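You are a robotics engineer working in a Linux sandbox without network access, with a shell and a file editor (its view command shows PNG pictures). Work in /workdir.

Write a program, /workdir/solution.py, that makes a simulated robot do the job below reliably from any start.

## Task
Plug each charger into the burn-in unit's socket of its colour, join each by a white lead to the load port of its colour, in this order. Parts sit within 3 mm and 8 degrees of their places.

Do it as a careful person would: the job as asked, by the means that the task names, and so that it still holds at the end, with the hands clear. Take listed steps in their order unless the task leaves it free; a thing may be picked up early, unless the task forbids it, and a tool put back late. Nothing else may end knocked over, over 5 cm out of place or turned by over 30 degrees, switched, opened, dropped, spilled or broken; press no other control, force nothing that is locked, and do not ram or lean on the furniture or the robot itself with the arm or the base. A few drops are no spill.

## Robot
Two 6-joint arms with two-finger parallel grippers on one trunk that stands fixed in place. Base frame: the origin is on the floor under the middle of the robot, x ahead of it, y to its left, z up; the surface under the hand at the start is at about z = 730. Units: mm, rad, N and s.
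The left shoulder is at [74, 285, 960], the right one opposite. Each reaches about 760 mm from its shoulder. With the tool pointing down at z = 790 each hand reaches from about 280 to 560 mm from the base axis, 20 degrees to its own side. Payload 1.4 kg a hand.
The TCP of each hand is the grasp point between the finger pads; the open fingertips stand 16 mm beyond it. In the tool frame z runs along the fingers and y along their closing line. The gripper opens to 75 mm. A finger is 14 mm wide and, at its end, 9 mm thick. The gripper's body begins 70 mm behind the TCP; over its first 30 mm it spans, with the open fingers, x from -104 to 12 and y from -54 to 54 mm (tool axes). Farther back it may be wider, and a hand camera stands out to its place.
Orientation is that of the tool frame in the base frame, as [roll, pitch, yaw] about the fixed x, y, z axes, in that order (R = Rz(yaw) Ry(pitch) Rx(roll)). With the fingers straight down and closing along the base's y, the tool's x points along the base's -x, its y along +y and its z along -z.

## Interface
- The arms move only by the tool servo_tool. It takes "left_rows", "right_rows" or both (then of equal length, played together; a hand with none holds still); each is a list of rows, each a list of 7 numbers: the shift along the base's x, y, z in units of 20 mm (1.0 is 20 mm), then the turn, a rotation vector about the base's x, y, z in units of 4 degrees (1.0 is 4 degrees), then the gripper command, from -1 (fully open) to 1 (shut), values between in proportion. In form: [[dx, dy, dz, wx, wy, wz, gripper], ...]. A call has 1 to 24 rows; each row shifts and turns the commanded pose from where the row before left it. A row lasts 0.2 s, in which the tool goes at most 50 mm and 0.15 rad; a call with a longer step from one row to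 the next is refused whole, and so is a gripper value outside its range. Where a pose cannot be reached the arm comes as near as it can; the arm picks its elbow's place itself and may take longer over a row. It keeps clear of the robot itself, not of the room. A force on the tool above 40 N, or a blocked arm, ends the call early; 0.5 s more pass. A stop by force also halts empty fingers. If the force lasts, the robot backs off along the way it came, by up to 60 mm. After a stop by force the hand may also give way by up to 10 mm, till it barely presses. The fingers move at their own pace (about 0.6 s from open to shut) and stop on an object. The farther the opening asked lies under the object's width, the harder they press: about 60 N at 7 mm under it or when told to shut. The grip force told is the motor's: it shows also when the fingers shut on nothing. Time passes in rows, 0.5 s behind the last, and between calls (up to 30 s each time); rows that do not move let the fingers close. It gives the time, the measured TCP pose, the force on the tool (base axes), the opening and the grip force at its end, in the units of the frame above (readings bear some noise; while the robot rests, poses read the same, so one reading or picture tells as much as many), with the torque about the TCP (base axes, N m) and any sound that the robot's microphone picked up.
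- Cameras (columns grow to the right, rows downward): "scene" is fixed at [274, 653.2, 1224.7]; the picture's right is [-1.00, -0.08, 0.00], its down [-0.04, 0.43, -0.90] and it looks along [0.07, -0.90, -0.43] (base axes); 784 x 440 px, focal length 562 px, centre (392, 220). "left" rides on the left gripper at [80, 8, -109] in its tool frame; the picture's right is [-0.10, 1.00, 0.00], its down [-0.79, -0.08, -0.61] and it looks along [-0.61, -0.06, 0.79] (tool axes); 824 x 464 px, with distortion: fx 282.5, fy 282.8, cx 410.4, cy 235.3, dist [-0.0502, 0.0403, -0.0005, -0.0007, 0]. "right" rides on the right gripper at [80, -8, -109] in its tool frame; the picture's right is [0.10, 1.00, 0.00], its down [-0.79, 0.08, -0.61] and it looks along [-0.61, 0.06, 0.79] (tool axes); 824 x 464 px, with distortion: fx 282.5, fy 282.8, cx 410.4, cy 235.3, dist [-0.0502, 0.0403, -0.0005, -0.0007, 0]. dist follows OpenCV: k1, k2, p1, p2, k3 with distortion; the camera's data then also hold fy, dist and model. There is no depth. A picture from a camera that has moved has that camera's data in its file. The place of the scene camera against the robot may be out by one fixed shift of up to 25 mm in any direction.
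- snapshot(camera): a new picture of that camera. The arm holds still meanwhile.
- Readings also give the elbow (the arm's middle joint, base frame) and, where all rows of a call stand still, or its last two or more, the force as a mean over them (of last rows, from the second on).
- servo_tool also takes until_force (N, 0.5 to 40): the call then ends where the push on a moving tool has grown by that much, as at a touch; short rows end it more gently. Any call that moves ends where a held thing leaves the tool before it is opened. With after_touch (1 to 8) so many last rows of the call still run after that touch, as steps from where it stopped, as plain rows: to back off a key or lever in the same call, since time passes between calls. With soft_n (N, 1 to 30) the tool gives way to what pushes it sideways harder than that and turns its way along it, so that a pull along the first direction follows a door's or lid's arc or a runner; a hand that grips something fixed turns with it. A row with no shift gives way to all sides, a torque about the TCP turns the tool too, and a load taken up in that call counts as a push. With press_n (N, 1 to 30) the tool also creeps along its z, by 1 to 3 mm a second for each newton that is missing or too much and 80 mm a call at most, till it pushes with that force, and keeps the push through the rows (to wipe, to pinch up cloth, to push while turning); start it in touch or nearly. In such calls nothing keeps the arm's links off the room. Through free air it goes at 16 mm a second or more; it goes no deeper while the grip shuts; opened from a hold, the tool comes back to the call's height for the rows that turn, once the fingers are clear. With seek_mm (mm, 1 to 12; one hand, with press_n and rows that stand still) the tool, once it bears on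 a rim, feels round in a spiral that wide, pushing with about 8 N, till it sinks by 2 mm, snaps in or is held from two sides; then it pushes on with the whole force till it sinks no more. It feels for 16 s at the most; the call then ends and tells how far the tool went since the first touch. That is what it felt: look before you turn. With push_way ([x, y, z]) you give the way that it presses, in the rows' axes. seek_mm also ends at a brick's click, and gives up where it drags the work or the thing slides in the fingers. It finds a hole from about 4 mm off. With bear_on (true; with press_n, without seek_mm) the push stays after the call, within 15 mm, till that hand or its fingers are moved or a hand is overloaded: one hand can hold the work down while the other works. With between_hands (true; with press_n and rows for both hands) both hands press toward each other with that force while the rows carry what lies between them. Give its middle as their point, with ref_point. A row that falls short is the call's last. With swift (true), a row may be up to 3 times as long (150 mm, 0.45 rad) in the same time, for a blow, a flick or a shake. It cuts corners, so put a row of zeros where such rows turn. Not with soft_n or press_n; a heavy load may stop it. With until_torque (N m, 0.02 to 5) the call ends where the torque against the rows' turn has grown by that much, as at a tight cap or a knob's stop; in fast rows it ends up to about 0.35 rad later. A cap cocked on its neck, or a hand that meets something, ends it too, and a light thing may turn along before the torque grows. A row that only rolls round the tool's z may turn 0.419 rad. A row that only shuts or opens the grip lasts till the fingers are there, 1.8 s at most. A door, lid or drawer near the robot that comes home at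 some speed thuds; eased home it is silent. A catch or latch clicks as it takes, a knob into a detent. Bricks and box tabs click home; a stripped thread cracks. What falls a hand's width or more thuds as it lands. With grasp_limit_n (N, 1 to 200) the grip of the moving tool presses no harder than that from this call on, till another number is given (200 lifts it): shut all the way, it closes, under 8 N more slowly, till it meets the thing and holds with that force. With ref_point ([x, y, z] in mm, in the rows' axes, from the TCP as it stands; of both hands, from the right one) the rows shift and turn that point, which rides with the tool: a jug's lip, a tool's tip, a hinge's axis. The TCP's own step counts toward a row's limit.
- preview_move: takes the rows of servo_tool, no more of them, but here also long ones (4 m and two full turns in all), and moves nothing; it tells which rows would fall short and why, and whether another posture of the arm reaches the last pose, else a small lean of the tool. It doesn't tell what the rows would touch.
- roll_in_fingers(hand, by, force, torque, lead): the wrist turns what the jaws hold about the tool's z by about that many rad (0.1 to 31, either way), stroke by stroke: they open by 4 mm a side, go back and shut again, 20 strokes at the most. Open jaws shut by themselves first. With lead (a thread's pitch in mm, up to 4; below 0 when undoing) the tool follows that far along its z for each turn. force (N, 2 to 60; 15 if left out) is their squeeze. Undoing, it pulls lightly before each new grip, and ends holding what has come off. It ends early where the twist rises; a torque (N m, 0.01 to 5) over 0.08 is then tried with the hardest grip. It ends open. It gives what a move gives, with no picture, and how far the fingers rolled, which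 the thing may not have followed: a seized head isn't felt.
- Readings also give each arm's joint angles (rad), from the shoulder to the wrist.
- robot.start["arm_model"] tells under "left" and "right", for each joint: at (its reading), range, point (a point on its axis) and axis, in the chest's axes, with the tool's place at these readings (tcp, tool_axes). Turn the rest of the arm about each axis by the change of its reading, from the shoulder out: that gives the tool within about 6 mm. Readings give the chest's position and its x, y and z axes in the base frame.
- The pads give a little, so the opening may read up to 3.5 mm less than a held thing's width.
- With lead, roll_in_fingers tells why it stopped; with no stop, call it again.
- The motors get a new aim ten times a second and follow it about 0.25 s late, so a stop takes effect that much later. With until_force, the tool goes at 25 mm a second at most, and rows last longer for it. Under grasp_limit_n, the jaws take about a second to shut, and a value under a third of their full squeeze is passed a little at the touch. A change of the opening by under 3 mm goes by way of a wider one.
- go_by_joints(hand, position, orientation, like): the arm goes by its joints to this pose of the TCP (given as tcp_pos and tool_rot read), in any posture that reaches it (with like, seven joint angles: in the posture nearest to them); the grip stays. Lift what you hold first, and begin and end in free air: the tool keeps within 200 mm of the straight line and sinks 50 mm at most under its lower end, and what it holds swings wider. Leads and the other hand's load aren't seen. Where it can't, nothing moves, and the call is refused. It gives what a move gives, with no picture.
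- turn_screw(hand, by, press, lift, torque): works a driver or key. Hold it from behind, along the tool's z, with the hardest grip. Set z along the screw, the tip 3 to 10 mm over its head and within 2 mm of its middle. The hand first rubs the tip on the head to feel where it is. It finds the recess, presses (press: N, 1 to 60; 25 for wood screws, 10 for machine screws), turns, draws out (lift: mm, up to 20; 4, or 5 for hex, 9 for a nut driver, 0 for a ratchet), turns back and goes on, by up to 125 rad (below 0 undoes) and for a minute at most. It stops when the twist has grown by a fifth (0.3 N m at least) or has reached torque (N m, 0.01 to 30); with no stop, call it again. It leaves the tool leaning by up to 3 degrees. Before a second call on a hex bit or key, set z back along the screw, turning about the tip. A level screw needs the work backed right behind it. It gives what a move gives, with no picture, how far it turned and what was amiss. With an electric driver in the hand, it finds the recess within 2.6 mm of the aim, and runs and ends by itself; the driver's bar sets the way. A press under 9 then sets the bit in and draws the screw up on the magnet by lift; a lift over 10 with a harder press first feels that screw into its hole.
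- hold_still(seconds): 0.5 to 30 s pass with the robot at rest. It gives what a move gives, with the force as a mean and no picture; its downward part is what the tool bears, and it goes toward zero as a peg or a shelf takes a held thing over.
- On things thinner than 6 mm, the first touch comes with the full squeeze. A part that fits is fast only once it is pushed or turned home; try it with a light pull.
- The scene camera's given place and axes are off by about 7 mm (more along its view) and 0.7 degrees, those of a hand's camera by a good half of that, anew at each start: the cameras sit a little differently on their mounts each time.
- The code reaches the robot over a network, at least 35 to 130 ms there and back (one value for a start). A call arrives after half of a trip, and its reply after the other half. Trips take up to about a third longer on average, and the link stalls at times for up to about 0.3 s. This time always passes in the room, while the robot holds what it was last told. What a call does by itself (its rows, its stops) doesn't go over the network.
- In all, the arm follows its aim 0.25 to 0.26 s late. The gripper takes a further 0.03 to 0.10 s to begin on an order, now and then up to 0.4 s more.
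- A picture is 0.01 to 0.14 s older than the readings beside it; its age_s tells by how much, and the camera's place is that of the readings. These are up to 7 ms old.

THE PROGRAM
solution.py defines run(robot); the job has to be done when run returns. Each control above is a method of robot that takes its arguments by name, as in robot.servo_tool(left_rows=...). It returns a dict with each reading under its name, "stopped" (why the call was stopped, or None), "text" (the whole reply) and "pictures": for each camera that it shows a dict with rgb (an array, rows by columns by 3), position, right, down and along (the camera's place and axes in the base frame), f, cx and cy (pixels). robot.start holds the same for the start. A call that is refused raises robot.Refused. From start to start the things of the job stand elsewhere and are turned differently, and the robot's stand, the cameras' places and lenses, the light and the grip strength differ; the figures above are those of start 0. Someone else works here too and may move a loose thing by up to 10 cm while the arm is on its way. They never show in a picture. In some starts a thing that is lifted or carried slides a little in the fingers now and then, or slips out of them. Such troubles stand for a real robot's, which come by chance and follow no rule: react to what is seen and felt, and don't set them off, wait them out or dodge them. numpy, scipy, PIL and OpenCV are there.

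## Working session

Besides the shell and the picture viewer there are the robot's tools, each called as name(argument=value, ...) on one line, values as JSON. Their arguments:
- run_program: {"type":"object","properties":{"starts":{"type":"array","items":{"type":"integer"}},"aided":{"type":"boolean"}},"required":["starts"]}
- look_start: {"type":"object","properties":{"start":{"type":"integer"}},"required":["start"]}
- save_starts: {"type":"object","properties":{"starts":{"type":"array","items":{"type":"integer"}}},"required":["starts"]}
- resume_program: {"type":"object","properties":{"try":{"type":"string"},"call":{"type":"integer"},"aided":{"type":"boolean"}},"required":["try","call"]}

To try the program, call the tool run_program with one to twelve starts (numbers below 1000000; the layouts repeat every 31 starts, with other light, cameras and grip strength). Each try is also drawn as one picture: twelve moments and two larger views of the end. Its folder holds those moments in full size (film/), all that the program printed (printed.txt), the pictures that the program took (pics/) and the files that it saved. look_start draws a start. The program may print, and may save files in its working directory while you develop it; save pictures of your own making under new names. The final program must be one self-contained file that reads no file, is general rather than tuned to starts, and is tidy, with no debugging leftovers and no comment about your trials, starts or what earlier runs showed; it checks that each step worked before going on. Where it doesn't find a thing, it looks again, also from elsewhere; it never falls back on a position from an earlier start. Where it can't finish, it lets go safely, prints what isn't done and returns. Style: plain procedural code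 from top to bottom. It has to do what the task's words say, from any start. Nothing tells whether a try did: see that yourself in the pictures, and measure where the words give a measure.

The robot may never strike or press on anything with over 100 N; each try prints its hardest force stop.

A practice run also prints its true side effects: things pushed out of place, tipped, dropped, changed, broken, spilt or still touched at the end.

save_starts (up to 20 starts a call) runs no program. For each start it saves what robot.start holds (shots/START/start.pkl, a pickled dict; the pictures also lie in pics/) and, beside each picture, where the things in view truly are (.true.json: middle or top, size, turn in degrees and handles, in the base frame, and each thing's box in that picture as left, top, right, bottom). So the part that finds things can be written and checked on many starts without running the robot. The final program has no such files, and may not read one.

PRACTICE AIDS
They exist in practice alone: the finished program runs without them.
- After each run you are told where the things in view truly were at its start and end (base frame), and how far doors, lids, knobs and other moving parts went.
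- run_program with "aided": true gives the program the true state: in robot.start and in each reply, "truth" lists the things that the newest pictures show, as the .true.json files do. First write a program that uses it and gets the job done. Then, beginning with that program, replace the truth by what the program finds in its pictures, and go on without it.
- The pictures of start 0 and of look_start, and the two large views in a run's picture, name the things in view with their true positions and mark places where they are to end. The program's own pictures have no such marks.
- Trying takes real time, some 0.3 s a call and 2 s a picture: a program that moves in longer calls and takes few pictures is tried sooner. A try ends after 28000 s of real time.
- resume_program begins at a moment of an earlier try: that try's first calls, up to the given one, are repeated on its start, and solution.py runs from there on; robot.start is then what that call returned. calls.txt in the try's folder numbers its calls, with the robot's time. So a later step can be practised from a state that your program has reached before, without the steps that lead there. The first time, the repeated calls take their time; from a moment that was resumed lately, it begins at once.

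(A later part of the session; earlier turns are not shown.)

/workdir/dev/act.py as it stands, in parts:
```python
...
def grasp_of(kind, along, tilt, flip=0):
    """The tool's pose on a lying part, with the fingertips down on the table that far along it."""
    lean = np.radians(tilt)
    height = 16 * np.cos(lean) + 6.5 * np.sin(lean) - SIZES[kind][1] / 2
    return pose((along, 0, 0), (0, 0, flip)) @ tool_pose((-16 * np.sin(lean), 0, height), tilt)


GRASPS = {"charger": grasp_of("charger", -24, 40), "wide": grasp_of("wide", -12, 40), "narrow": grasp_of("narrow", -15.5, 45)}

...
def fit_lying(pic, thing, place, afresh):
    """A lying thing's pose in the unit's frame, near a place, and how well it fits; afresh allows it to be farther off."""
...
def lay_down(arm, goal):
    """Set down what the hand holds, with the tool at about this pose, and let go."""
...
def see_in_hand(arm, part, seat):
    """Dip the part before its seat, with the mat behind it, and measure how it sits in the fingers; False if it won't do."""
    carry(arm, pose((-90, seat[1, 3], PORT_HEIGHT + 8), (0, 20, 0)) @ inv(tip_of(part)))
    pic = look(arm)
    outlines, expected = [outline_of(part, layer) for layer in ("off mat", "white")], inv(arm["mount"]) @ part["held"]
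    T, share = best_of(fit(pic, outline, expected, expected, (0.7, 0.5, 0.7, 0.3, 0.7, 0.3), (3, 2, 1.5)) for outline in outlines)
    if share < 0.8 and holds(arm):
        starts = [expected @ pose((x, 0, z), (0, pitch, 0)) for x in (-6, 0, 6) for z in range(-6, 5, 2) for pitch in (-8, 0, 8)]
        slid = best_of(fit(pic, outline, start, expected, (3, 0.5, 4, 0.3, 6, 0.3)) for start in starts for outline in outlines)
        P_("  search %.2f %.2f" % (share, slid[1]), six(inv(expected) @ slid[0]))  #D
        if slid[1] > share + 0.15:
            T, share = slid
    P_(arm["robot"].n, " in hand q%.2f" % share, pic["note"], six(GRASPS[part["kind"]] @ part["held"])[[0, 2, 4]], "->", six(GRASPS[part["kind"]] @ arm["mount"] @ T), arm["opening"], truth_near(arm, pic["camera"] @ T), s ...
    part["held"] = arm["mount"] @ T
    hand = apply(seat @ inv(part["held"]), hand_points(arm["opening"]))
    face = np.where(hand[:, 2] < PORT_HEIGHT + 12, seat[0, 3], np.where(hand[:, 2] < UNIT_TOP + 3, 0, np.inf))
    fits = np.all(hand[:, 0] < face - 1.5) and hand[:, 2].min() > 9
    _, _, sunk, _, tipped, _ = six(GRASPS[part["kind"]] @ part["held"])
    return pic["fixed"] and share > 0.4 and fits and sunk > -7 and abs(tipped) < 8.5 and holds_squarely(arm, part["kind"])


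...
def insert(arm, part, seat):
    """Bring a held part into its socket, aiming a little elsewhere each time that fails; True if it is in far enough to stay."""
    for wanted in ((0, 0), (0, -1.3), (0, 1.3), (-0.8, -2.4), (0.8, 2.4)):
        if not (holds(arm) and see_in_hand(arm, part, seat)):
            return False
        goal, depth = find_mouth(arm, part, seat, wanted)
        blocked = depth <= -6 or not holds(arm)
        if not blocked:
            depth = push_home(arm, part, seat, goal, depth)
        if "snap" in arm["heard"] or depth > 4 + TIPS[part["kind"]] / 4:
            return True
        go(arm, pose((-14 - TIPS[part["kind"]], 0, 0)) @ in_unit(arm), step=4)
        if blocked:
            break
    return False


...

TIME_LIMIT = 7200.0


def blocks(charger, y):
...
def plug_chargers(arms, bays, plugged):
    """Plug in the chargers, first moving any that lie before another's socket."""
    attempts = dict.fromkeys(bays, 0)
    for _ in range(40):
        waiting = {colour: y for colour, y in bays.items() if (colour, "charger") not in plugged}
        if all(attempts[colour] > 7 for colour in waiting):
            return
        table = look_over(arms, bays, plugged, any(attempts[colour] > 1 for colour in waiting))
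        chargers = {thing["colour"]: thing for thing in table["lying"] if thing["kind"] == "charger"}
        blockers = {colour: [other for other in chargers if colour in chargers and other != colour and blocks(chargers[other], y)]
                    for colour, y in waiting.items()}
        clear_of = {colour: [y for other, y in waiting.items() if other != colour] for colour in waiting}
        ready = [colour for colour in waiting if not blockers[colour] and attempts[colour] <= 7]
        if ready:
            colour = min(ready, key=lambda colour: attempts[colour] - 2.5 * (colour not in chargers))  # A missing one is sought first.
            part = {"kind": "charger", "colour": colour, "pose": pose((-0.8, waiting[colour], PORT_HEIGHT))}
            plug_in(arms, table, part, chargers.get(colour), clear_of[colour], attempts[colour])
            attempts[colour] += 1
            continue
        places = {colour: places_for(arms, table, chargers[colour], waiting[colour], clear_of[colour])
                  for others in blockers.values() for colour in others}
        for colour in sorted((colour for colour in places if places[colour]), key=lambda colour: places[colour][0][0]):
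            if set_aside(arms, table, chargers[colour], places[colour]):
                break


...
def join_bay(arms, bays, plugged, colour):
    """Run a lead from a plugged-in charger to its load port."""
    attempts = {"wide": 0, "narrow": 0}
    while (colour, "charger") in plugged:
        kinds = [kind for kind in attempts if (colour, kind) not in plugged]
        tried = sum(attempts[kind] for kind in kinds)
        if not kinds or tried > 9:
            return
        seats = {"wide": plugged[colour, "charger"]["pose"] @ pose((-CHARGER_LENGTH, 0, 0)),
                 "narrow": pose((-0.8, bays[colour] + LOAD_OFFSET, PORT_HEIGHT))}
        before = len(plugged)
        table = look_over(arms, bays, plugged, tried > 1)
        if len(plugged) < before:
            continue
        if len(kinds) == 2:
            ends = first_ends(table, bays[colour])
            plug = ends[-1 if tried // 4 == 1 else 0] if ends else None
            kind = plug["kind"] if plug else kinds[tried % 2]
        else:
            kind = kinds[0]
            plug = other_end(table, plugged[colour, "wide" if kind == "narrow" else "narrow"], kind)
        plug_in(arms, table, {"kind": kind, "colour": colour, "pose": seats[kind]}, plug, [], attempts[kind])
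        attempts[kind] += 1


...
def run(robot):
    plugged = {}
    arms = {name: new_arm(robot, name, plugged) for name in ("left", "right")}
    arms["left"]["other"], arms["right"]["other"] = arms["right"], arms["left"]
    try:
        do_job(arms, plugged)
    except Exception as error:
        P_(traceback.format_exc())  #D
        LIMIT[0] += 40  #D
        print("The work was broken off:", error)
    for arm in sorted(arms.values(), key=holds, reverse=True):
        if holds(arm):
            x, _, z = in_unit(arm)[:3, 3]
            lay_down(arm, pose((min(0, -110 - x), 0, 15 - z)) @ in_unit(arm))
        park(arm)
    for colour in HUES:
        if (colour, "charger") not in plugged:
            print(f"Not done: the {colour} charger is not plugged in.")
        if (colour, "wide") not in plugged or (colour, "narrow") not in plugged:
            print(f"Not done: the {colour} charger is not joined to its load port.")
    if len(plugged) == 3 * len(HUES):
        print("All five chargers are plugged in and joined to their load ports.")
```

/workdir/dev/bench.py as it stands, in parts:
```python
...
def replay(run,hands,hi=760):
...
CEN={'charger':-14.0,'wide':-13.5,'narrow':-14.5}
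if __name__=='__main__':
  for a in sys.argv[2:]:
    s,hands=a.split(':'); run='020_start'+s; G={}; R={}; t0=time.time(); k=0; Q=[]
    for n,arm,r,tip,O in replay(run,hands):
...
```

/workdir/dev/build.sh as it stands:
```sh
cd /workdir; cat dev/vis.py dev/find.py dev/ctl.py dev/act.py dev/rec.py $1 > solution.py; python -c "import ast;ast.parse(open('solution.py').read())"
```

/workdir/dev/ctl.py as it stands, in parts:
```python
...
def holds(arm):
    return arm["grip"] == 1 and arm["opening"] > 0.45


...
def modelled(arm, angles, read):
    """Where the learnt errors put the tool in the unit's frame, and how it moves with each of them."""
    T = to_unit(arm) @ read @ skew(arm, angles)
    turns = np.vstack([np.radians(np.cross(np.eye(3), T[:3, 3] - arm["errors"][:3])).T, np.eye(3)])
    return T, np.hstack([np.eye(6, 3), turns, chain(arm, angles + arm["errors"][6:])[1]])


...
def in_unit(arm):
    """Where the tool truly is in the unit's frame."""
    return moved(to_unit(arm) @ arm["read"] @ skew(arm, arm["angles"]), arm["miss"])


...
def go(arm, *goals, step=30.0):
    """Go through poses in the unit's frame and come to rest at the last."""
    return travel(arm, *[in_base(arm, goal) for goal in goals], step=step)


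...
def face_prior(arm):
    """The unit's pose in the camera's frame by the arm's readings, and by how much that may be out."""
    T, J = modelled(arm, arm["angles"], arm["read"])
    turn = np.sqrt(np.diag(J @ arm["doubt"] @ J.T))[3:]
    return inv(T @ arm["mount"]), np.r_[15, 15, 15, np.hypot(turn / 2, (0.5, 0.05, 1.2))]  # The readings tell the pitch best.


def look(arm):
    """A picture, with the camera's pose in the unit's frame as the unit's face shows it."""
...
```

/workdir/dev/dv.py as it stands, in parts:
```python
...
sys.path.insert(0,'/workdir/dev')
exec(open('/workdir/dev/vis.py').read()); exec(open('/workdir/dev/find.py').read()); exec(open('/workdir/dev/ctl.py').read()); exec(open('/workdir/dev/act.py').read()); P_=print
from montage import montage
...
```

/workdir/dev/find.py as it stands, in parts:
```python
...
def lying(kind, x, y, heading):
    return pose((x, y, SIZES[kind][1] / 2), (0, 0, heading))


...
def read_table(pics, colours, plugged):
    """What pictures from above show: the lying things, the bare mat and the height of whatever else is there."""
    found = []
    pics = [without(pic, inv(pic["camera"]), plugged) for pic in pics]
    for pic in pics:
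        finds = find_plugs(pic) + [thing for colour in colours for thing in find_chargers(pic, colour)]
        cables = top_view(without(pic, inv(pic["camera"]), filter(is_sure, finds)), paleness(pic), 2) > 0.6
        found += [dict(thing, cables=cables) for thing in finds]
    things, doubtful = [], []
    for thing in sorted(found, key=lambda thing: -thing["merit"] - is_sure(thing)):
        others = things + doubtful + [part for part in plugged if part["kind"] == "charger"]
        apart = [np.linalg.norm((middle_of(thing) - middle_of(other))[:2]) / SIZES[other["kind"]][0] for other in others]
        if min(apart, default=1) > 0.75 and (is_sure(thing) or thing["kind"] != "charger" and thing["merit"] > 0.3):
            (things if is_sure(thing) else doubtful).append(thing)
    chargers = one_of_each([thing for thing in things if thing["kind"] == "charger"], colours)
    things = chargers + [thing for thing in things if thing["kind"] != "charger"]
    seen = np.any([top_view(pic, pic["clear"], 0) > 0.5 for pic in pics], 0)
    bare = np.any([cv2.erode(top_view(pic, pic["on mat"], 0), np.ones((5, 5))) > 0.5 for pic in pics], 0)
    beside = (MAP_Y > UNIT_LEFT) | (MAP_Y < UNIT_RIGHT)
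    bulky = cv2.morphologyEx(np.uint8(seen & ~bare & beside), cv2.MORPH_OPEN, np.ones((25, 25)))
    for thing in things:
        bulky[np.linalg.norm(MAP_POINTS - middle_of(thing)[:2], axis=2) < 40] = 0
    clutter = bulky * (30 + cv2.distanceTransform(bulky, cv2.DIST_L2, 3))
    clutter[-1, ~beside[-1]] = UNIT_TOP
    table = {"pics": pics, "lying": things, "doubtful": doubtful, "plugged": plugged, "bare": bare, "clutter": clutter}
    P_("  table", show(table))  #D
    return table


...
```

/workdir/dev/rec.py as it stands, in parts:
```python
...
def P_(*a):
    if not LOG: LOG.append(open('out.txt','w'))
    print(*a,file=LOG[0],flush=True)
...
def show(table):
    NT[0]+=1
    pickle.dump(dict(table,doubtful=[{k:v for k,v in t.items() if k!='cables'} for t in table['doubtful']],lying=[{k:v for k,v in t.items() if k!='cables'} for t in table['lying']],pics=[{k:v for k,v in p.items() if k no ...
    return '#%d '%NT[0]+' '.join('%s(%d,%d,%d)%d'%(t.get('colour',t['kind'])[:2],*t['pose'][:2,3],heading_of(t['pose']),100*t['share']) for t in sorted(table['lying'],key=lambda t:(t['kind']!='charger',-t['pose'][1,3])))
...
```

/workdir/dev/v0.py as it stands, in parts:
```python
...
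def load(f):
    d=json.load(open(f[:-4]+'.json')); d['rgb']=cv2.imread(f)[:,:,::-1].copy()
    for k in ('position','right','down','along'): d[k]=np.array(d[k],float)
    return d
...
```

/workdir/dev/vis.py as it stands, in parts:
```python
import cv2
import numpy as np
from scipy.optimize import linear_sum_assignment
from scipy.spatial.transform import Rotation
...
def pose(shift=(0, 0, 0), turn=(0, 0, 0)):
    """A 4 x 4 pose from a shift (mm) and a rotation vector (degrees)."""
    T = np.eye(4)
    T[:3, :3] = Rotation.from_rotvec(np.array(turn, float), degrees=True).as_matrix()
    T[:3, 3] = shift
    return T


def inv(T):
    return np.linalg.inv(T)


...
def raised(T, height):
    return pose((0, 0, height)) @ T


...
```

View /workdir/dev/m.png

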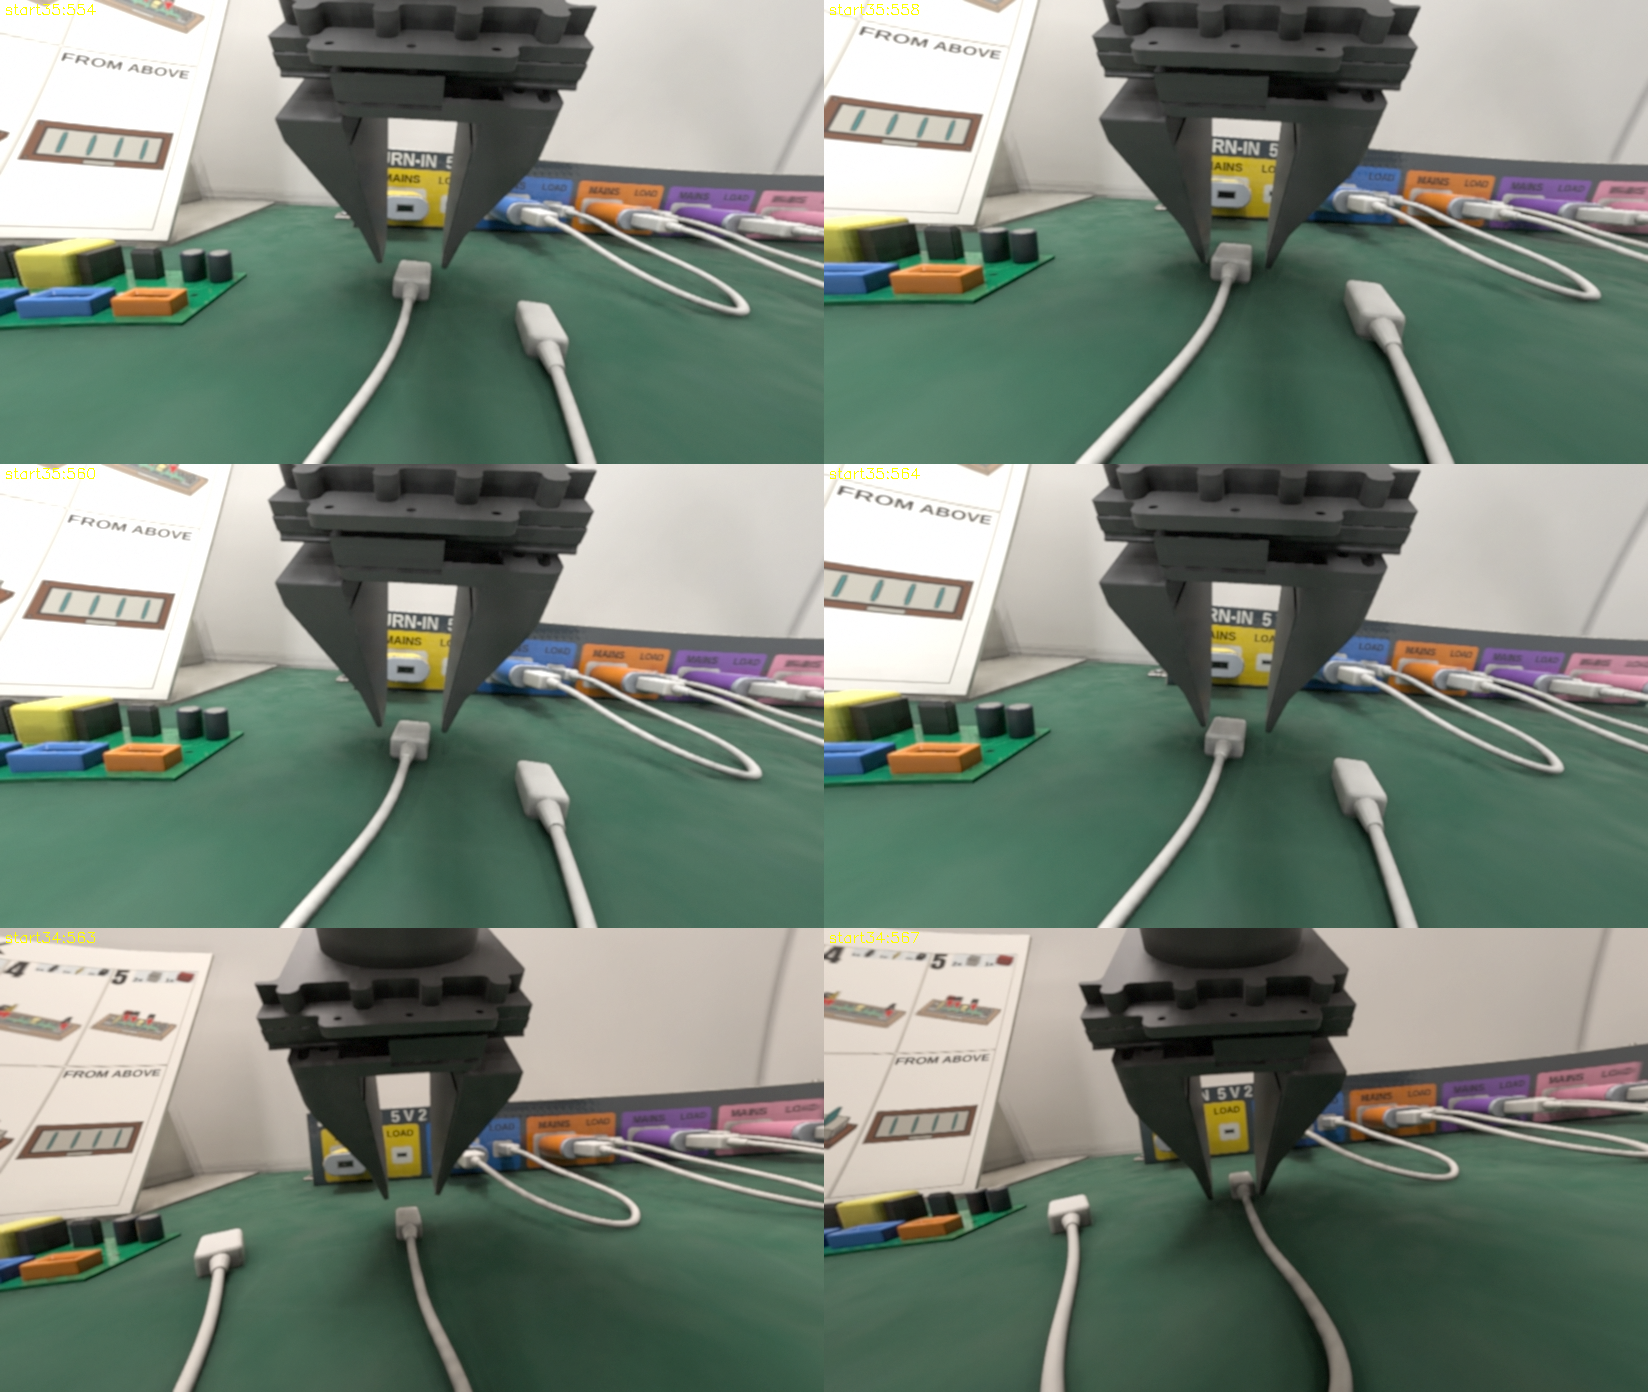

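```bash
cd /workdir; sed -i "s/run='020_start'+s;/run=(s if '_' in s else '020_start'+s);/" dev/bench.py; (OMP_NUM_THREADS=1 python dev/bench.py new 021_start35:r > dev/o1.txt 2>&1 &  OMP_NUM_THREADS=1 python dev/bench.py new 021_start34:l > dev/o2.txt 2>&1; wait); cat dev/o1.txt dev/o2.txt; python - <<'EOF'
import pickle,numpy as np
np.set_printoptions(precision=1,suppress=True,linewidth=200)
for run,lo,hi in(('021_start35',528,690),('021_start34',485,660)):
    C=pickle.load(open('/workdir/dev/cam_%s.pkl'%run,'rb'))
    for n in sorted(C):
        if lo<=n<=hi and C[n][0][2,3]<190: print(run[-2:],n,C[n][1],'nf',C[n][5],'cam',C[n][0][:3,3],'miss',C[n][6])
EOF
```

```text
new 021_start35:r 176s q [70. 77. 89.]
    r pickmiss  70 [-0.4  0.7  0. ] [3.3 1.4 0.8]
    r survey  78 [-0.7 -0.7  0. ] [0.4 0.9 0. ]
    r tip c 30 [-1.6 -0.1 -0.2] [0.5 0.2 0.4]
    r tip n 7 [-0.2  0.2 -0.5] [0.4 0.3 0.2]
    r tip nY 3 [-0.1  0.2 -0.5] [0.1 0.2 0.3]
    r tip w 10 [-1.4  0.  -0.8] [0.4 0.4 0.4]
    r tip wY 3 [-0.9  0.  -0.7] [0.9 0.2 0.2]
new 021_start34:l 138s q [64.  66.  75.5]
    l pickmiss  18 [-0.1 -0.3  0.5] [1.3 0.7 0.6]
    l tip c 6 [-3.5  0.2 -0.1] [0.5 0.5 0.3]
    l tip nY 23 [ 0.5 -0.1 -0.9] [0.6 0.3 0.2]
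    l tip wY 7 [-0.6 -0.2 -0.4] [1.2 0.4 0.5]
35 532 0.92 nf 62 cam [-295.6  122.5  157.7] miss [-0.6 -0.   1.  -0.   0.  -0.1]
35 534 0.91 nf 63 cam [-295.   126.2  105.3] miss [ 0.9 -0.3 -0.  -0.2 -0.  -0.3]
35 536 0.94 nf 63 cam [-297.   123.9   89.1] miss [ 0.9 -1.5  0.7 -0.1 -0.  -0. ]
35 540 0.9 nf 63 cam [-251.7  199.1  133.8] miss [-3.6 -0.7  0.7  0.   0.   0.7]
35 552 0.87 nf 64 cam [-270.4  230.6  112.7] miss [-4.7  0.1 -0.1 -0.1  0.   0.7]
35 554 0.84 nf 65 cam [-269.5  230.5   60.3] miss [-9.6  3.1 -0.4 -0.2 -0.   1. ]
35 556 0.84 nf 65 cam [-265.3  228.2   59. ] miss [-9.3  3.2 -0.9 -0.2 -0.   1. ]
35 558 0.8 nf 65 cam [-264.4  227.2   46.3] miss [-11.    3.4  -1.2  -0.2  -0.    1.2]
35 560 0.85 nf 65 cam [-270.1  227.6   55.4] miss [-9.6  1.2 -1.7 -0.3 -0.   0.9]
35 562 0.86 nf 65 cam [-265.   242.5   63.8] miss [-10.8   4.1  -0.5  -0.1   0.    1.1]
35 564 0.86 nf 65 cam [-255.3  227.6   54.4] miss [-0.3  0.5 -2.4 -0.3 -0.   0.1]
35 581 0.9 nf 69 cam [-242.7  222.3  154.9] miss [-0.9 -1.1  0.4  0.   0.   0.2]
35 583 0.93 nf 70 cam [-239.5  227.   103.8] miss [-0.2 -1.2 -0.4 -0.1  0.   0.1]
35 585 0.87 nf 70 cam [-244.4  225.6  101.6] miss [-1.8 -1.6 -0.8 -0.2  0.   0.1]
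35 587 0.95 nf 70 cam [-243.   229.8   89.7] miss [-1.7 -1.  -0.6 -0.1  0.   0.3]
35 591 0.89 nf 71 cam [-245.   170.7  132.7] miss [-1.4 -0.3  0.5 -0.  -0.   0.3]
35 609 0.94 nf 72 cam [-270.5  183.2  114.8] miss [-1.1  0.2  0.1 -0.1  0.   0.3]
35 611 0.83 nf 73 cam [-267.7  186.2   61.8] miss [-1.3  0.6 -0.6 -0.1 -0.   0.3]
35 613 0.87 nf 73 cam [-266.7  186.5   48.2] miss [-1.7  0.4 -0.6 -0.2  0.   0.3]
35 617 0.91 nf 73 cam [-222.   199.2  132.9] miss [-3.  -0.5  0.6  0.   0.   0.5]
35 619 0.85 nf 73 cam [-207.2  199.6   73.1] miss [-2.2  0.2 -0.7 -0.2  0.   0.4]
35 621 0.82 nf 73 cam [-194.6  202.1   74.4] miss [-2.5  1.3 -3.3 -0.3  0.   0.2]
35 623 0.87 nf 73 cam [-190.5  202.    73.3] miss [-4.9  1.4 -4.2 -0.3  0.   0.6]
35 627 0.97 nf 73 cam [-205.1  200.9  108.7] miss [ 0.4 -1.9 -2.4 -0.3  0.  -0.2]
35 637 0.96 nf 74 cam [-218.7  239.6  155.4] miss [ 0.9  1.5 -0.1  0.1  0.  -0.1]
35 639 0.82 nf 75 cam [-218.3  238.1  104.6] miss [ 1.4  1.  -0.2 -0.  -0.  -0.1]
35 641 0.81 nf 75 cam [-218.   237.6   89.7] miss [ 2.7 -0.9 -0.6  0.  -0.  -0.1]
35 645 0.94 nf 75 cam [-221.7  148.5  133.2] miss [-0.2 -0.6  0.3 -0.1  0.   0.1]
35 657 0.92 nf 76 cam [-238.6  192.5  101. ] miss [-0.   0.2 -0.8 -0.2  0.   0.1]
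35 659 0.88 nf 76 cam [-235.3  195.4   50.8] miss [-0.3  0.  -0.2 -0.1  0.   0.1]
35 661 0.87 nf 77 cam [-237.7  193.2   34.6] miss [-0.5  0.4 -0.7 -0.2  0.   0.1]
35 665 0.95 nf 78 cam [-230.   152.5  122.5] miss [-0.  -0.9  0.1 -0.   0.   0.1]
35 667 0.77 nf 78 cam [-169.7  153.4   61. ] miss [-1.3  0.2 -1.4 -0.2 -0.   0.1]
35 669 0.78 nf 78 cam [-159.7  151.4   61.3] miss [-3.3  0.9 -2.9 -0.2  0.   0.4]
35 671 0.76 nf 78 cam [-155.2  152.4   59.3] miss [-4.2  1.5 -3.9 -0.3  0.   0.3]
35 675 0.95 nf 79 cam [-172.5  150.5   94. ] miss [-0.2 -1.8 -2.2 -0.3  0.  -0.2]
34 489 0.85 nf 6 cam [-301.2  177.1  109.4] miss [ 1.2 -0.5  0.8 -0.3  0.   0.2]
34 491 0.8 nf 6 cam [-300.8  174.1   51.4] miss [ 2.1 -0.5  1.6 -0.2 -0.   0.2]
34 493 0.72 nf 6 cam [-300.1  174.5   37.7] miss [ 1.9 -1.   1.  -0.1 -0.   0. ]
34 497 0.89 nf 6 cam [-242.5  162.6  130.7] miss [-0.1 -1.6  2.7 -0.2  0.   0.2]
34 499 0.71 nf 6 cam [-176.3  166.1   68.5] miss [-0.1 -1.9  2.1 -0.3  0.  -0.1]
34 501 0.7 nf 6 cam [-169.4  168.8   68. ] miss [-2.5 -3.4  0.5 -0.4  0.  -0.5]
34 503 0.7 nf 6 cam [-167.5  169.    66.8] miss [-3.4 -4.  -0.7 -0.3  0.  -0.6]
34 505 0.7 nf 6 cam [-166.4  169.    67.1] miss [-4.  -4.6 -0.7 -0.3  0.  -0.7]
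34 507 0.66 nf 6 cam [-166.4  168.1   67.1] miss [-5.1 -4.6 -1.1 -0.2  0.  -0.7]
34 509 0.67 nf 6 cam [-166.5  167.8   66.4] miss [-6.2 -5.3 -2.4 -0.2  0.  -0.9]
34 511 0.68 nf 6 cam [-166.5  167.8   66.2] miss [-5.9 -5.2 -2.2 -0.2  0.  -0.8]
34 513 0.64 nf 6 cam [-166.5  168.    65.9] miss [-6.2 -5.2 -2.5 -0.1  0.  -0.9]
34 517 0.9 nf 7 cam [-228.   170.9  141.5] miss [ 0.7  0.2  2.3 -0.1  0.   0.3]
34 519 0.71 nf 7 cam [-179.3  161.    67.1] miss [-0.1 -1.8  1.5 -0.2 -0.  -0.3]
34 521 0.72 nf 7 cam [-170.1  168.7   64.6] miss [-2.6 -3.  -0.4 -0.3  0.  -0.5]
34 523 0.66 nf 7 cam [-168.9  166.6   67.3] miss [-2.3 -3.  -0.1 -0.3  0.  -0.5]
34 525 0.67 nf 7 cam [-168.5  166.9   65.2] miss [-2.7 -3.2 -0.  -0.3  0.  -0.6]
34 527 0.65 nf 7 cam [-166.3  166.7   65. ] miss [-3.9 -3.8 -0.6 -0.1  0.  -0.7]
34 529 0.64 nf 7 cam [-166.2  166.7   66.6] miss [-3.8 -3.4 -0.3 -0.2  0.  -0.6]
34 531 0.65 nf 7 cam [-166.3  166.7   65.7] miss [-5.  -4.2 -1.2 -0.1  0.  -0.9]
34 533 0.65 nf 7 cam [-166.4  166.4   64.7] miss [-6.2 -5.3 -2.1 -0.   0.  -1. ]
34 535 0.64 nf 7 cam [-166.4  166.6   64.7] miss [-6.  -4.9 -2.3 -0.   0.  -0.9]
34 537 0.66 nf 7 cam [-166.3  166.7   64.9] miss [-6.2 -5.1 -2.3 -0.1  0.  -1. ]
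34 541 0.91 nf 7 cam [-226.7  170.1  140. ] miss [ 0.9  0.5  2.4 -0.2  0.   0.3]
34 543 0.78 nf 7 cam [-290.9  167.2   79. ] miss [ 0.8  0.   0.4 -0.2  0.  -0.1]
34 557 0.84 nf 8 cam [-292.3  160.9  109.1] miss [-0.5 -0.7  0.3 -0.   0.  -0. ]
34 559 0.8 nf 9 cam [-285.   166.1   54.6] miss [ 0.9 -0.1  0.4 -0.1  0.  -0.4]
34 561 0.74 nf 9 cam [-292.   168.9   51.5] miss [-2.3 -0.6  0.2  0.1  0.   0.3]
34 563 0.84 nf 9 cam [-282.5  163.9   55.2] miss [ 1.4  0.8  0.5 -0.   0.  -0.1]
34 565 0.81 nf 9 cam [-288.6  167.2   52.8] miss [ 0.6  1.1  0.3  0.  -0.   0.1]
34 567 0.78 nf 9 cam [-295.5  168.6   44.2] miss [-1.9  0.2  0.8  0.2 -0.   0.5]
34 569 0.83 nf 9 cam [-288.3  166.    49.9] miss [-0.9 -0.9 -1.   0.2 -0.  -0.1]
34 571 0.84 nf 9 cam [-286.4  165.1   40. ] miss [-0.5 -1.   0.5  0.1 -0.  -0.1]
34 617 0.9 nf 9 cam [-288.8  165.6  106.3] miss [ 0.3  0.7 -0.1 -0.1  0.  -0. ]
34 619 0.82 nf 9 cam [-290.8  165.6   56.4] miss [-1.2 -0.4  0.5  0.1 -0.   0.1]
34 621 0.72 nf 9 cam [-293.3  164.9   39.7] miss [-2.1 -0.7  0.8  0.1 -0.   0.1]
34 625 0.89 nf 9 cam [-241.7  163.1  130.4] miss [-0.6 -1.6  1.4 -0.   0.   0.1]
34 627 0.72 nf 9 cam [-181.   167.4   69.5] miss [-0.2 -1.4  1.2 -0.2 -0.  -0.1]
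34 629 0.68 nf 9 cam [-173.3  168.7   67.3] miss [-2.5 -2.6 -1.2 -0.   0.  -0.5]
34 631 0.7 nf 9 cam [-171.3  168.5   66.2] miss [-4.  -3.6 -1.8 -0.2  0.  -0.7]
34 633 0.69 nf 9 cam [-170.7  168.2   66.9] miss [-3.9 -3.5 -1.7 -0.2  0.  -0.6]
34 635 0.69 nf 9 cam [-168.   168.1   65. ] miss [-4.8 -3.7 -2.8 -0.2  0.  -0.7]
34 639 0.88 nf 9 cam [-186.1  175.   102.9] miss [-0.   1.  -0.7 -0.1  0.  -0.1]
```

```bash
cd /workdir; cat > dev/t58.py <<'EOF'
import sys
yaw=float(sys.argv[2]); runs=sys.argv[3:]; sys.argv=sys.argv[:2]
exec(open('/workdir/dev/bench.py').read().split("if __name__")[0])
def face_prior(arm):
    T, J = modelled(arm, arm["angles"], arm["read"])
    turn = np.sqrt(np.diag(J @ arm["doubt"] @ J.T))[3:]
    return inv(T @ arm["mount"]), np.r_[15, 15, 15, np.hypot(turn / 2, (0.5, 0.05, 1.2 if holds(arm) else yaw))]
for a in runs:
    run,hands=a.split(':'); M=[];E=[];Q=[]
    for n,arm,r,tip,O in replay(run,hands):
        if holds(arm) and arm['opening']>5 and tip and n%3: continue
        pic=look(arm); cam=pic['camera']
        if not holds(arm) and arm['opening']>10 and cam[0,3]<-215 and cam[2,3]<120 and len(arm['fixes'])>4:
            M.append(arm['miss'])
            tool=in_unit(arm); ts=[t for t in r.get('truth',[]) if 'usb' in t['name'] and t['centre'][2]<737 and t['tilt']==90]
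            if ts:
                t=min(ts,key=lambda t:np.linalg.norm((np.array(t['centre'])-O-tool[:3,3])[:2])); kind=t['name'].split()[0]
                T=lying(kind,*(np.array(t['centre'])-O)[:2],t['yaw']+90)@pose((-CEN[kind],0,0))
                if np.linalg.norm((T-tool)[:2,3])<35:
                    seen,q=fit_lying(pic,{'kind':kind},T,False); Q.append(q); E.append((seen-T)[:3,3])
                    if run.endswith('35') and 550<n<566: print('   ',n,pic['note'],arm['miss'],'q%.2f'%q,E[-1])
    M=np.array(M);E=np.array(E)
    print(yaw,a,len(M),'miss rms',np.sqrt((M**2).mean(0)),'max',np.abs(M).max(0),'| plug',len(E),'rms',np.sqrt((E**2).mean(0)),'q',np.percentile(Q,[0,10,50])*100,flush=True)
EOF
export OMP_NUM_THREADS=1; (python dev/t58.py new 0.1 021_start35:r 021_start46:l 021_start34:l 021_start43:l > dev/o1.txt 2>&1 & python dev/t58.py new 1.2 021_start35:r 021_start46:l 021_start34:l 021_start43:l > dev/o2.txt 2>&1; wait); cat dev/o1.txt dev/o2.txt
```

```text
    552 U0.91 3.6 [ 1.   0.3 -1.3 -0.2  0.   0. ] q0.97 [-0.1  0.9 -0.6]
    554 U0.86 0.9 [ 0.3  0.4 -0.9 -0.2  0.   0. ] q0.93 [ 0.   0.4 -0.8]
    556 U0.78 0.8 [ 0.8  0.5 -1.5 -0.3  0.   0. ] q0.95 [ 0.3  0.6 -1. ]
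    558 U0.78 0.9 [ 1.1  0.  -0.9 -0.2 -0.  -0. ] q0.83 [ 0.2  1.2 -0.6]
    560 U0.83 2.5 [-0.7 -1.6 -0.9 -0.2  0.   0. ] q0.89 [-0.1  0.7 -0.8]
    562 U0.77 2.6 [ 1.   0.2 -1.1 -0.3 -0.   0. ] q0.96 [ 0.1  0.8 -0.9]
    564 U0.78 1.3 [ 0.7  0.5 -2.3 -0.2 -0.   0. ] q0.90 [ 0.1  0.4 -1. ]
0.1 021_start35:r 60 miss rms [1.3 1.4 0.7 0.2 0.  0. ] max [7.9 3.7 2.3 0.4 0.  0.1] | plug 31 rms [0.4 0.5 1.1] q [49.9 74.6 89.9]
/workdir/dev/t58.py:23: RuntimeWarning: Mean of empty slice.
  print(yaw,a,len(M),'miss rms',np.sqrt((M**2).mean(0)),'max',np.abs(M).max(0),'| plug',len(E),'rms',np.sqrt((E**2).mean(0)),'q',np.percentile(Q,[0,10,50])*100,flush=True)
numpy/_core/_methods.py:144: RuntimeWarning: invalid value encountered in scalar divide
  ret = ret.dtype.type(ret / rcount)
Traceback (most recent call last):
  File "/workdir/dev/t58.py", line 23, in <module>
    print(yaw,a,len(M),'miss rms',np.sqrt((M**2).mean(0)),'max',np.abs(M).max(0),'| plug',len(E),'rms',np.sqrt((E**2).mean(0)),'q',np.percentile(Q,[0,10,50])*100,flush=True)
                                                                                                                                   ~~~~~~~~~~~~~^^^^^^^^^^^^^
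IndexError: index -1 is out of bounds for axis 0 with size 0
    552 U0.88 6.4 [-4.5  0.1  0.  -0.1  0.   0.7] q0.57 [-0.4 -0.1 -3.6]
    554 U0.83 5.5 [-9.3  3.  -0.3 -0.2 -0.   1. ] q0.56 [ 0.1  1.4 -3.6]
    556 U0.84 0.7 [-9.   3.3 -0.8 -0.2 -0.   1. ] q0.60 [ 0.2  1.7 -3.8]
    558 U0.81 1.7 [-10.6   3.4  -1.1  -0.2  -0.    1.2] q0.66 [ 0.4  2.6 -4. ]
    560 U0.86 1.8 [-9.8  1.3 -1.6 -0.3 -0.   0.9] q0.58 [ 0.3  2.1 -4.5]
    562 U0.88 2.9 [-10.2   4.1  -0.2  -0.1  -0.    1.1] q0.58 [ 0.3  2.5 -1.8]
    564 U0.87 9.8 [-1.1  0.6 -2.4 -0.3 -0.   0.2] q0.90 [-0.1  0.3 -1.7]
1.2 021_start35:r 59 miss rms [3.5 1.6 0.7 0.1 0.  0.4] max [10.6  4.1  2.4  0.4  0.   1.2] | plug 30 rms [0.5 0.9 2. ] q [51.9 57.5 83.2]
/workdir/dev/t58.py:23: RuntimeWarning: Mean of empty slice.
  print(yaw,a,len(M),'miss rms',np.sqrt((M**2).mean(0)),'max',np.abs(M).max(0),'| plug',len(E),'rms',np.sqrt((E**2).mean(0)),'q',np.percentile(Q,[0,10,50])*100,flush=True)
numpy/_core/_methods.py:144: RuntimeWarning: invalid value encountered in scalar divide
  ret = ret.dtype.type(ret / rcount)
Traceback (most recent call last):
  File "/workdir/dev/t58.py", line 23, in <module>
    print(yaw,a,len(M),'miss rms',np.sqrt((M**2).mean(0)),'max',np.abs(M).max(0),'| plug',len(E),'rms',np.sqrt((E**2).mean(0)),'q',np.percentile(Q,[0,10,50])*100,flush=True)
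                                                                                                                                   ~~~~~~~~~~~~~^^^^^^^^^^^^^
IndexError: index -1 is out of bounds for axis 0 with size 0
```

```bash
cd /workdir; sed -i 's/M=\[\];E=\[\];Q=\[\]/M=[np.zeros(6)];E=[np.zeros(3)];Q=[1]/' dev/t58.py; export OMP_NUM_THREADS=1; R="021_start34:l 021_start43:l 021_start41:r 021_start49:r 021_start38:r"; (python dev/t58.py new 0.1 $R > dev/o1.txt 2>&1 & python dev/t58.py new 1.2 $R > dev/o2.txt 2>&1; wait); cat dev/o1.txt dev/o2.txt
```

```text
0.1 021_start34:l 18 miss rms [1.3 0.8 0.6 0.1 0.  0. ] max [2.4 1.4 1.6 0.2 0.  0. ] | plug 15 rms [0.1 0.4 1.5] q [48.8 62.7 81.2]
0.1 021_start43:l 10 miss rms [0.7 1.3 0.4 0.1 0.  0. ] max [1.7 2.5 1.  0.1 0.  0.1] | plug 7 rms [0.1 0.7 0.7] q [60.  72.4 88. ]
0.1 021_start41:r 19 miss rms [1.2 1.4 0.4 0.1 0.  0. ] max [2.1 3.2 0.6 0.3 0.  0.1] | plug 13 rms [0.3 0.5 0.4] q [55.7 63.3 91.5]
0.1 021_start49:r 36 miss rms [0.9 1.7 0.8 0.2 0.  0.1] max [2.3 4.3 2.1 0.4 0.  0.2] | plug 10 rms [0.1 0.4 0.3] q [56.2 67.8 87.8]
0.1 021_start38:r 54 miss rms [0.7 1.4 0.6 0.2 0.  0. ] max [1.4 3.3 1.4 0.5 0.  0.1] | plug 29 rms [0.4 0.6 0.9] q [58.4 80.1 93. ]
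1.2 021_start34:l 18 miss rms [1.3 0.7 0.9 0.1 0.  0.2] max [2.4 1.4 2.1 0.2 0.  0.5] | plug 15 rms [0.1 0.4 1.4] q [48.7 61.1 83.1]
1.2 021_start43:l 10 miss rms [0.9 1.3 0.4 0.1 0.  0.1] max [2.2 2.6 1.  0.1 0.  0.3] | plug 7 rms [0.2 0.8 0.7] q [60.  72.1 90.1]
1.2 021_start41:r 19 miss rms [0.9 1.2 0.3 0.1 0.  0.2] max [1.5 2.7 0.6 0.3 0.  0.4] | plug 13 rms [0.2 0.4 0.4] q [56.1 64.5 93.5]
1.2 021_start49:r 35 miss rms [1.  1.4 0.7 0.2 0.  0.2] max [2.2 4.4 1.8 0.3 0.  0.4] | plug 10 rms [0.1 0.4 0.3] q [57.  69.  87.4]
1.2 021_start38:r 54 miss rms [0.7 1.2 0.6 0.2 0.  0.2] max [1.8 3.  1.4 0.5 0.  0.5] | plug 29 rms [0.3 0.4 0.9] q [57.1 81.  91.8]
```

```bash
cd /workdir
python - <<'EOF'
def sub(f,a,b):
    s=open(f).read(); assert s.count(a)==1,(f,a,s.count(a)); open(f,'w').write(s.replace(a,b))
A,C,F,V='dev/act.py','dev/ctl.py','dev/find.py','dev/vis.py'
sub(C,'''    return inv(T @ arm["mount"]), np.r_[15, 15, 15, np.hypot(turn / 2, (0.5, 0.05, 1.2))]  # The readings tell the pitch best.
''','''    yaw = 1.2 if holds(arm) else 0.12  # The readings tell the pitch well, and the yaw too while nothing loads the hand.
    return inv(T @ arm["mount"]), np.r_[15, 15, 15, np.hypot(turn / 2, (0.5, 0.05, yaw))]
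''')
sub(A,'''grasp_of("narrow", -15.5, 45)''','''grasp_of("narrow", -17, 45)''')
sub(A,'''hand[:, 0] < face - 1.5)''','''hand[:, 0] < face - 2)''')
sub(A,'''        if blocked:
            break
    return False
''','''        if blocked or depth > 4:  # Then the aim was not at fault.
            break
    return False
''')
sub(A,'''    for _ in range(40):
        waiting = {colour: y for colour, y in bays.items() if (colour, "charger") not in plugged}
        if all(attempts[colour] > 7 for colour in waiting):
''','''    for _ in range(5 * MOST_ATTEMPTS):
        waiting = {colour: y for colour, y in bays.items() if (colour, "charger") not in plugged}
        if all(attempts[colour] >= MOST_ATTEMPTS for colour in waiting):
''')
sub(A,'''attempts[colour] <= 7]''','''attempts[colour] < MOST_ATTEMPTS]''')
sub(A,'''        if not kinds or tried > 9:''','''        if not kinds or tried >= MOST_ATTEMPTS:''')
sub(A,'''TIME_LIMIT = 7200.0
''','''TIME_LIMIT = 7200.0
MOST_ATTEMPTS = 12
''')
sub(A,'''            lay_down(arm, pose((min(0, -110 - x), 0, 15 - z)) @ in_unit(arm))
''','''            go(arm, pose((min(0, -110 - x), 0, 0)) @ in_unit(arm), step=10)
            lay_down(arm, raised(in_unit(arm), 15 - z))
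''')
sub(F,'''    table = {"pics": pics, "lying": things, "doubtful": doubtful, "plugged": plugged, "bare": bare, "clutter": clutter}
    P_("  table", show(table))  #D
    return table
''','''    return {"pics": pics, "lying": things, "doubtful": doubtful, "plugged": plugged, "bare": bare, "clutter": clutter}
''')
open('dev/rec.py','a').write('''_rt=read_table
def read_table(*a):
    t=_rt(*a); P_("  table",show(t)); return t
''')
sub(V,'''import cv2
import numpy as np
''','''"""Plug five chargers into the burn-in unit, then join each by a lead to the load port of its colour.

The arms' readings are too coarse for the sockets, so every hand picture is fitted to the unit's face, and the work
is done in the unit's frame: the origin on the table under the middle socket, x into the unit, y to the left, z up.
A part's own frame has its origin at the front of its body and x along its tip. Lengths are in mm, angles in degrees.
"""
import cv2
import numpy as np
''')
EOF
cat > dev/final.sh <<'EOF'
cd /workdir; cat dev/vis.py dev/find.py dev/ctl.py dev/act.py | grep -v '#D$' > solution.py; python dev/lint.py
EOF
cat > dev/lint.py <<'EOF'
import ast,builtins,collections
src=open('/workdir/solution.py').read(); T=ast.parse(src)
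loads=collections.Counter(n.id for n in ast.walk(T) if isinstance(n,ast.Name) and isinstance(n.ctx,ast.Load))
top=set()
for n in T.body:
    if isinstance(n,ast.FunctionDef): top.add(n.name)
    elif isinstance(n,ast.Assign): top|={m.id for t in n.targets for m in ast.walk(t) if isinstance(m,ast.Name)}
    elif isinstance(n,(ast.Import,ast.ImportFrom)): top|={(a.asname or a.name) for a in n.names}
print('unused top',[t for t in top if not loads[t]])
for f in T.body:
    if isinstance(f,ast.FunctionDef):
        st={n.id for n in ast.walk(f) if isinstance(n,ast.Name) and isinstance(n.ctx,ast.Store)}|{n.arg for n in ast.walk(f) if isinstance(n,ast.arg)}|{n.name for n in ast.walk(f) if isinstance(n,(ast.FunctionDef,ast.ExceptHandler)) and n is not f}
        ld={n.id for n in ast.walk(f) if isinstance(n,ast.Name) and isinstance(n.ctx,ast.Load)}
        if st-ld-{'_'}: print('unused in',f.name,st-ld-{'_'})
        u=ld-st-top-set(dir(builtins))
        if u: print('UNDEFINED in',f.name,u)
        if st&top: print('shadows in',f.name,st&top)
L=src.split('\n'); print(len(L),'lines; longest',max(map(len,L)),'over 130:',sum(len(l)>130 for l in L),'over 120:',sum(len(l)>120 for l in L))
print('no docstring:',[f.name for f in T.body if isinstance(f,ast.FunctionDef) and not ast.get_docstring(f)])
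EOF
bash dev/final.sh; grep -n "truth\|pickle\|open(\|P_(" solution.py; awk 'length>125{print NR": "length}' solution.py | tr '\n' ' '
```

```text
unused top ['run']
unused in in_reach {None}
unused in tip_offset {'pic'}
1375 lines; longest 152 over 130: 11 over 120: 52
no docstring: ['inv', 'apply', 'moved', 'raised', 'heading_of', 'unit_length', 'paint', 'hide_hand', 'best_of', 'joined', 'unit_outline', 'charger_outline', 'plug_outline', 'outline_of', 'finger_outline', 'lying', 'middle_of', 'hue_offset', 'paint_thing', 'is_sure', 'take_readings', 'new_arm', 'row_between', 'set_opening', 'holds', 'park', 'photo', 'by_cable', 'width_at', 'holds_squarely', 'let_go', 'tip_of', 'corrected', 'hover_over', 'do_job', 'run']
238: 131 242: 139 244: 127 248: 129 412: 128 428: 128 440: 128 467: 152 570: 129 685: 126 792: 126 825: 127 868: 132 891: 129 892: 128 898: 126 911: 130 924: 131 962: 127 1010: 133 1041: 130 1043: 129 1044: 128 1075: 132 1077: 132 1095: 129 1107: 129 1188: 127 1206: 128 1261: 130 1266: 135 1287: 135 1308: 135 
```

```bash
cd /workdir; awk 'length>128{print NR": "$0}' solution.py
```

```text
238:     rectangle(0, y - 6.35, PORT_HEIGHT, 2.7, 7.6, 1, (3, 3), True), rectangle(0, y + 6.35, PORT_HEIGHT, 2.7, 7.6, 1, (3, 3), True),
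242:                      + [(np.linspace((0, y, 45), (0, y, 70), 12), np.tile((0, -np.sign(y), 0), (12, 1))) for y in (UNIT_LEFT, UNIT_RIGHT)])
248: PLUG_TIPS = {"wide": rounded_body([(0, 0), (8.6, 0)], 11.8, 4.5, 0.3), "narrow": rounded_body([(0, 0), (6.4, 0)], 8.2, 2.5, 1.2)}
467:     offsets = np.reshape([np.median(hue_offset(thing["rgb"], HUES[colour])) for thing in chargers for colour in colours], (len(chargers), len(colours)))
570:     cost = np.linalg.norm((MAP_POINTS - near) * (1.5, 1), axis=2) + np.linalg.norm(MAP_POINTS - thing["pose"][:2, 3], axis=2) / 4
868:         ((-6.5, 0, 16), (-97, 0, -71)), ((-6.5, 3, 16), (-97, 22, -71)), ((6.5, 0, 16), (5, 0, -86)), ((6.5, 3, 16), (5, 22, -86)))]
891:     sweep = [(x, side * (width_at(thing, grasp) / 2 + y), 16) for x in range(-7, 14, 2) for y in range(1, 8) for side in (-1, 1)]
911:         start, share = best_of(fit(pic, outline, T, expected, (15, 15, 0.7 if pic["fixed"] else 8, 0.5, 0.5, 10)) for T in starts)
924:     """The pose in which to take a lying thing, if a new picture shows it near a place; the hand follows a roll part of the way."""
1010:     return [spot @ grasp_of(kind, 0, tilt, flip) for spot in spots for tilt, flip in ((20, 0), (0, 0), (40, 0), (20, 180), (0, 180))]
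1041:     T, share = best_of(fit(pic, outline, expected, expected, (0.7, 0.5, 0.7, 0.3, 0.7, 0.3), (3, 2, 1.5)) for outline in outlines)
1043:         starts = [expected @ pose((x, 0, z), (0, pitch, 0)) for x in (-6, 0, 6) for z in range(-6, 5, 2) for pitch in (-8, 0, 8)]
1075:     run_up = [(x, y, 0, 0) for x, y in ((-7, 0), (-11, 0), (-13, side), (-13, side), (-12, 0.4 * side), (-11, 0), (-8, 0), (-6, 0))]
1077:         (-4, 0, 0), (-2, 0, 0), (0, 0, 0), (1, 0, 0), (1, 0, 1), (1, 0, 2), (1, 1, 3), (1, -1, 4), (1, 0, 4), (1, 0, 6), (1, 0, 8))]
1095:         press(arm, part, goal, [(depth, 0, 0, force - 2), (ahead, 0, 1, force - 1), (ahead, 0, -1, force), (ahead, 0, 0, force)])
1107:     """Bring a held part into its socket, aiming a little elsewhere each time that fails; True if it is in far enough to stay."""
1261:         blockers = {colour: [other for other in chargers if colour in chargers and other != colour and blocks(chargers[other], y)]
1266:             colour = min(ready, key=lambda colour: attempts[colour] - 2.5 * (colour not in chargers))  # A missing one is sought first.
1287:     rivals = [plug for plug in table["lying"] + table["plugged"] if plug["kind"] == seated["kind"] and plug.get("colour") not in taken]
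1308:         return max(across - 25, 0) + 10 * awkward + 4 * (end["kind"] == "narrow")  # Carried across the other end, it twists the cable.
```

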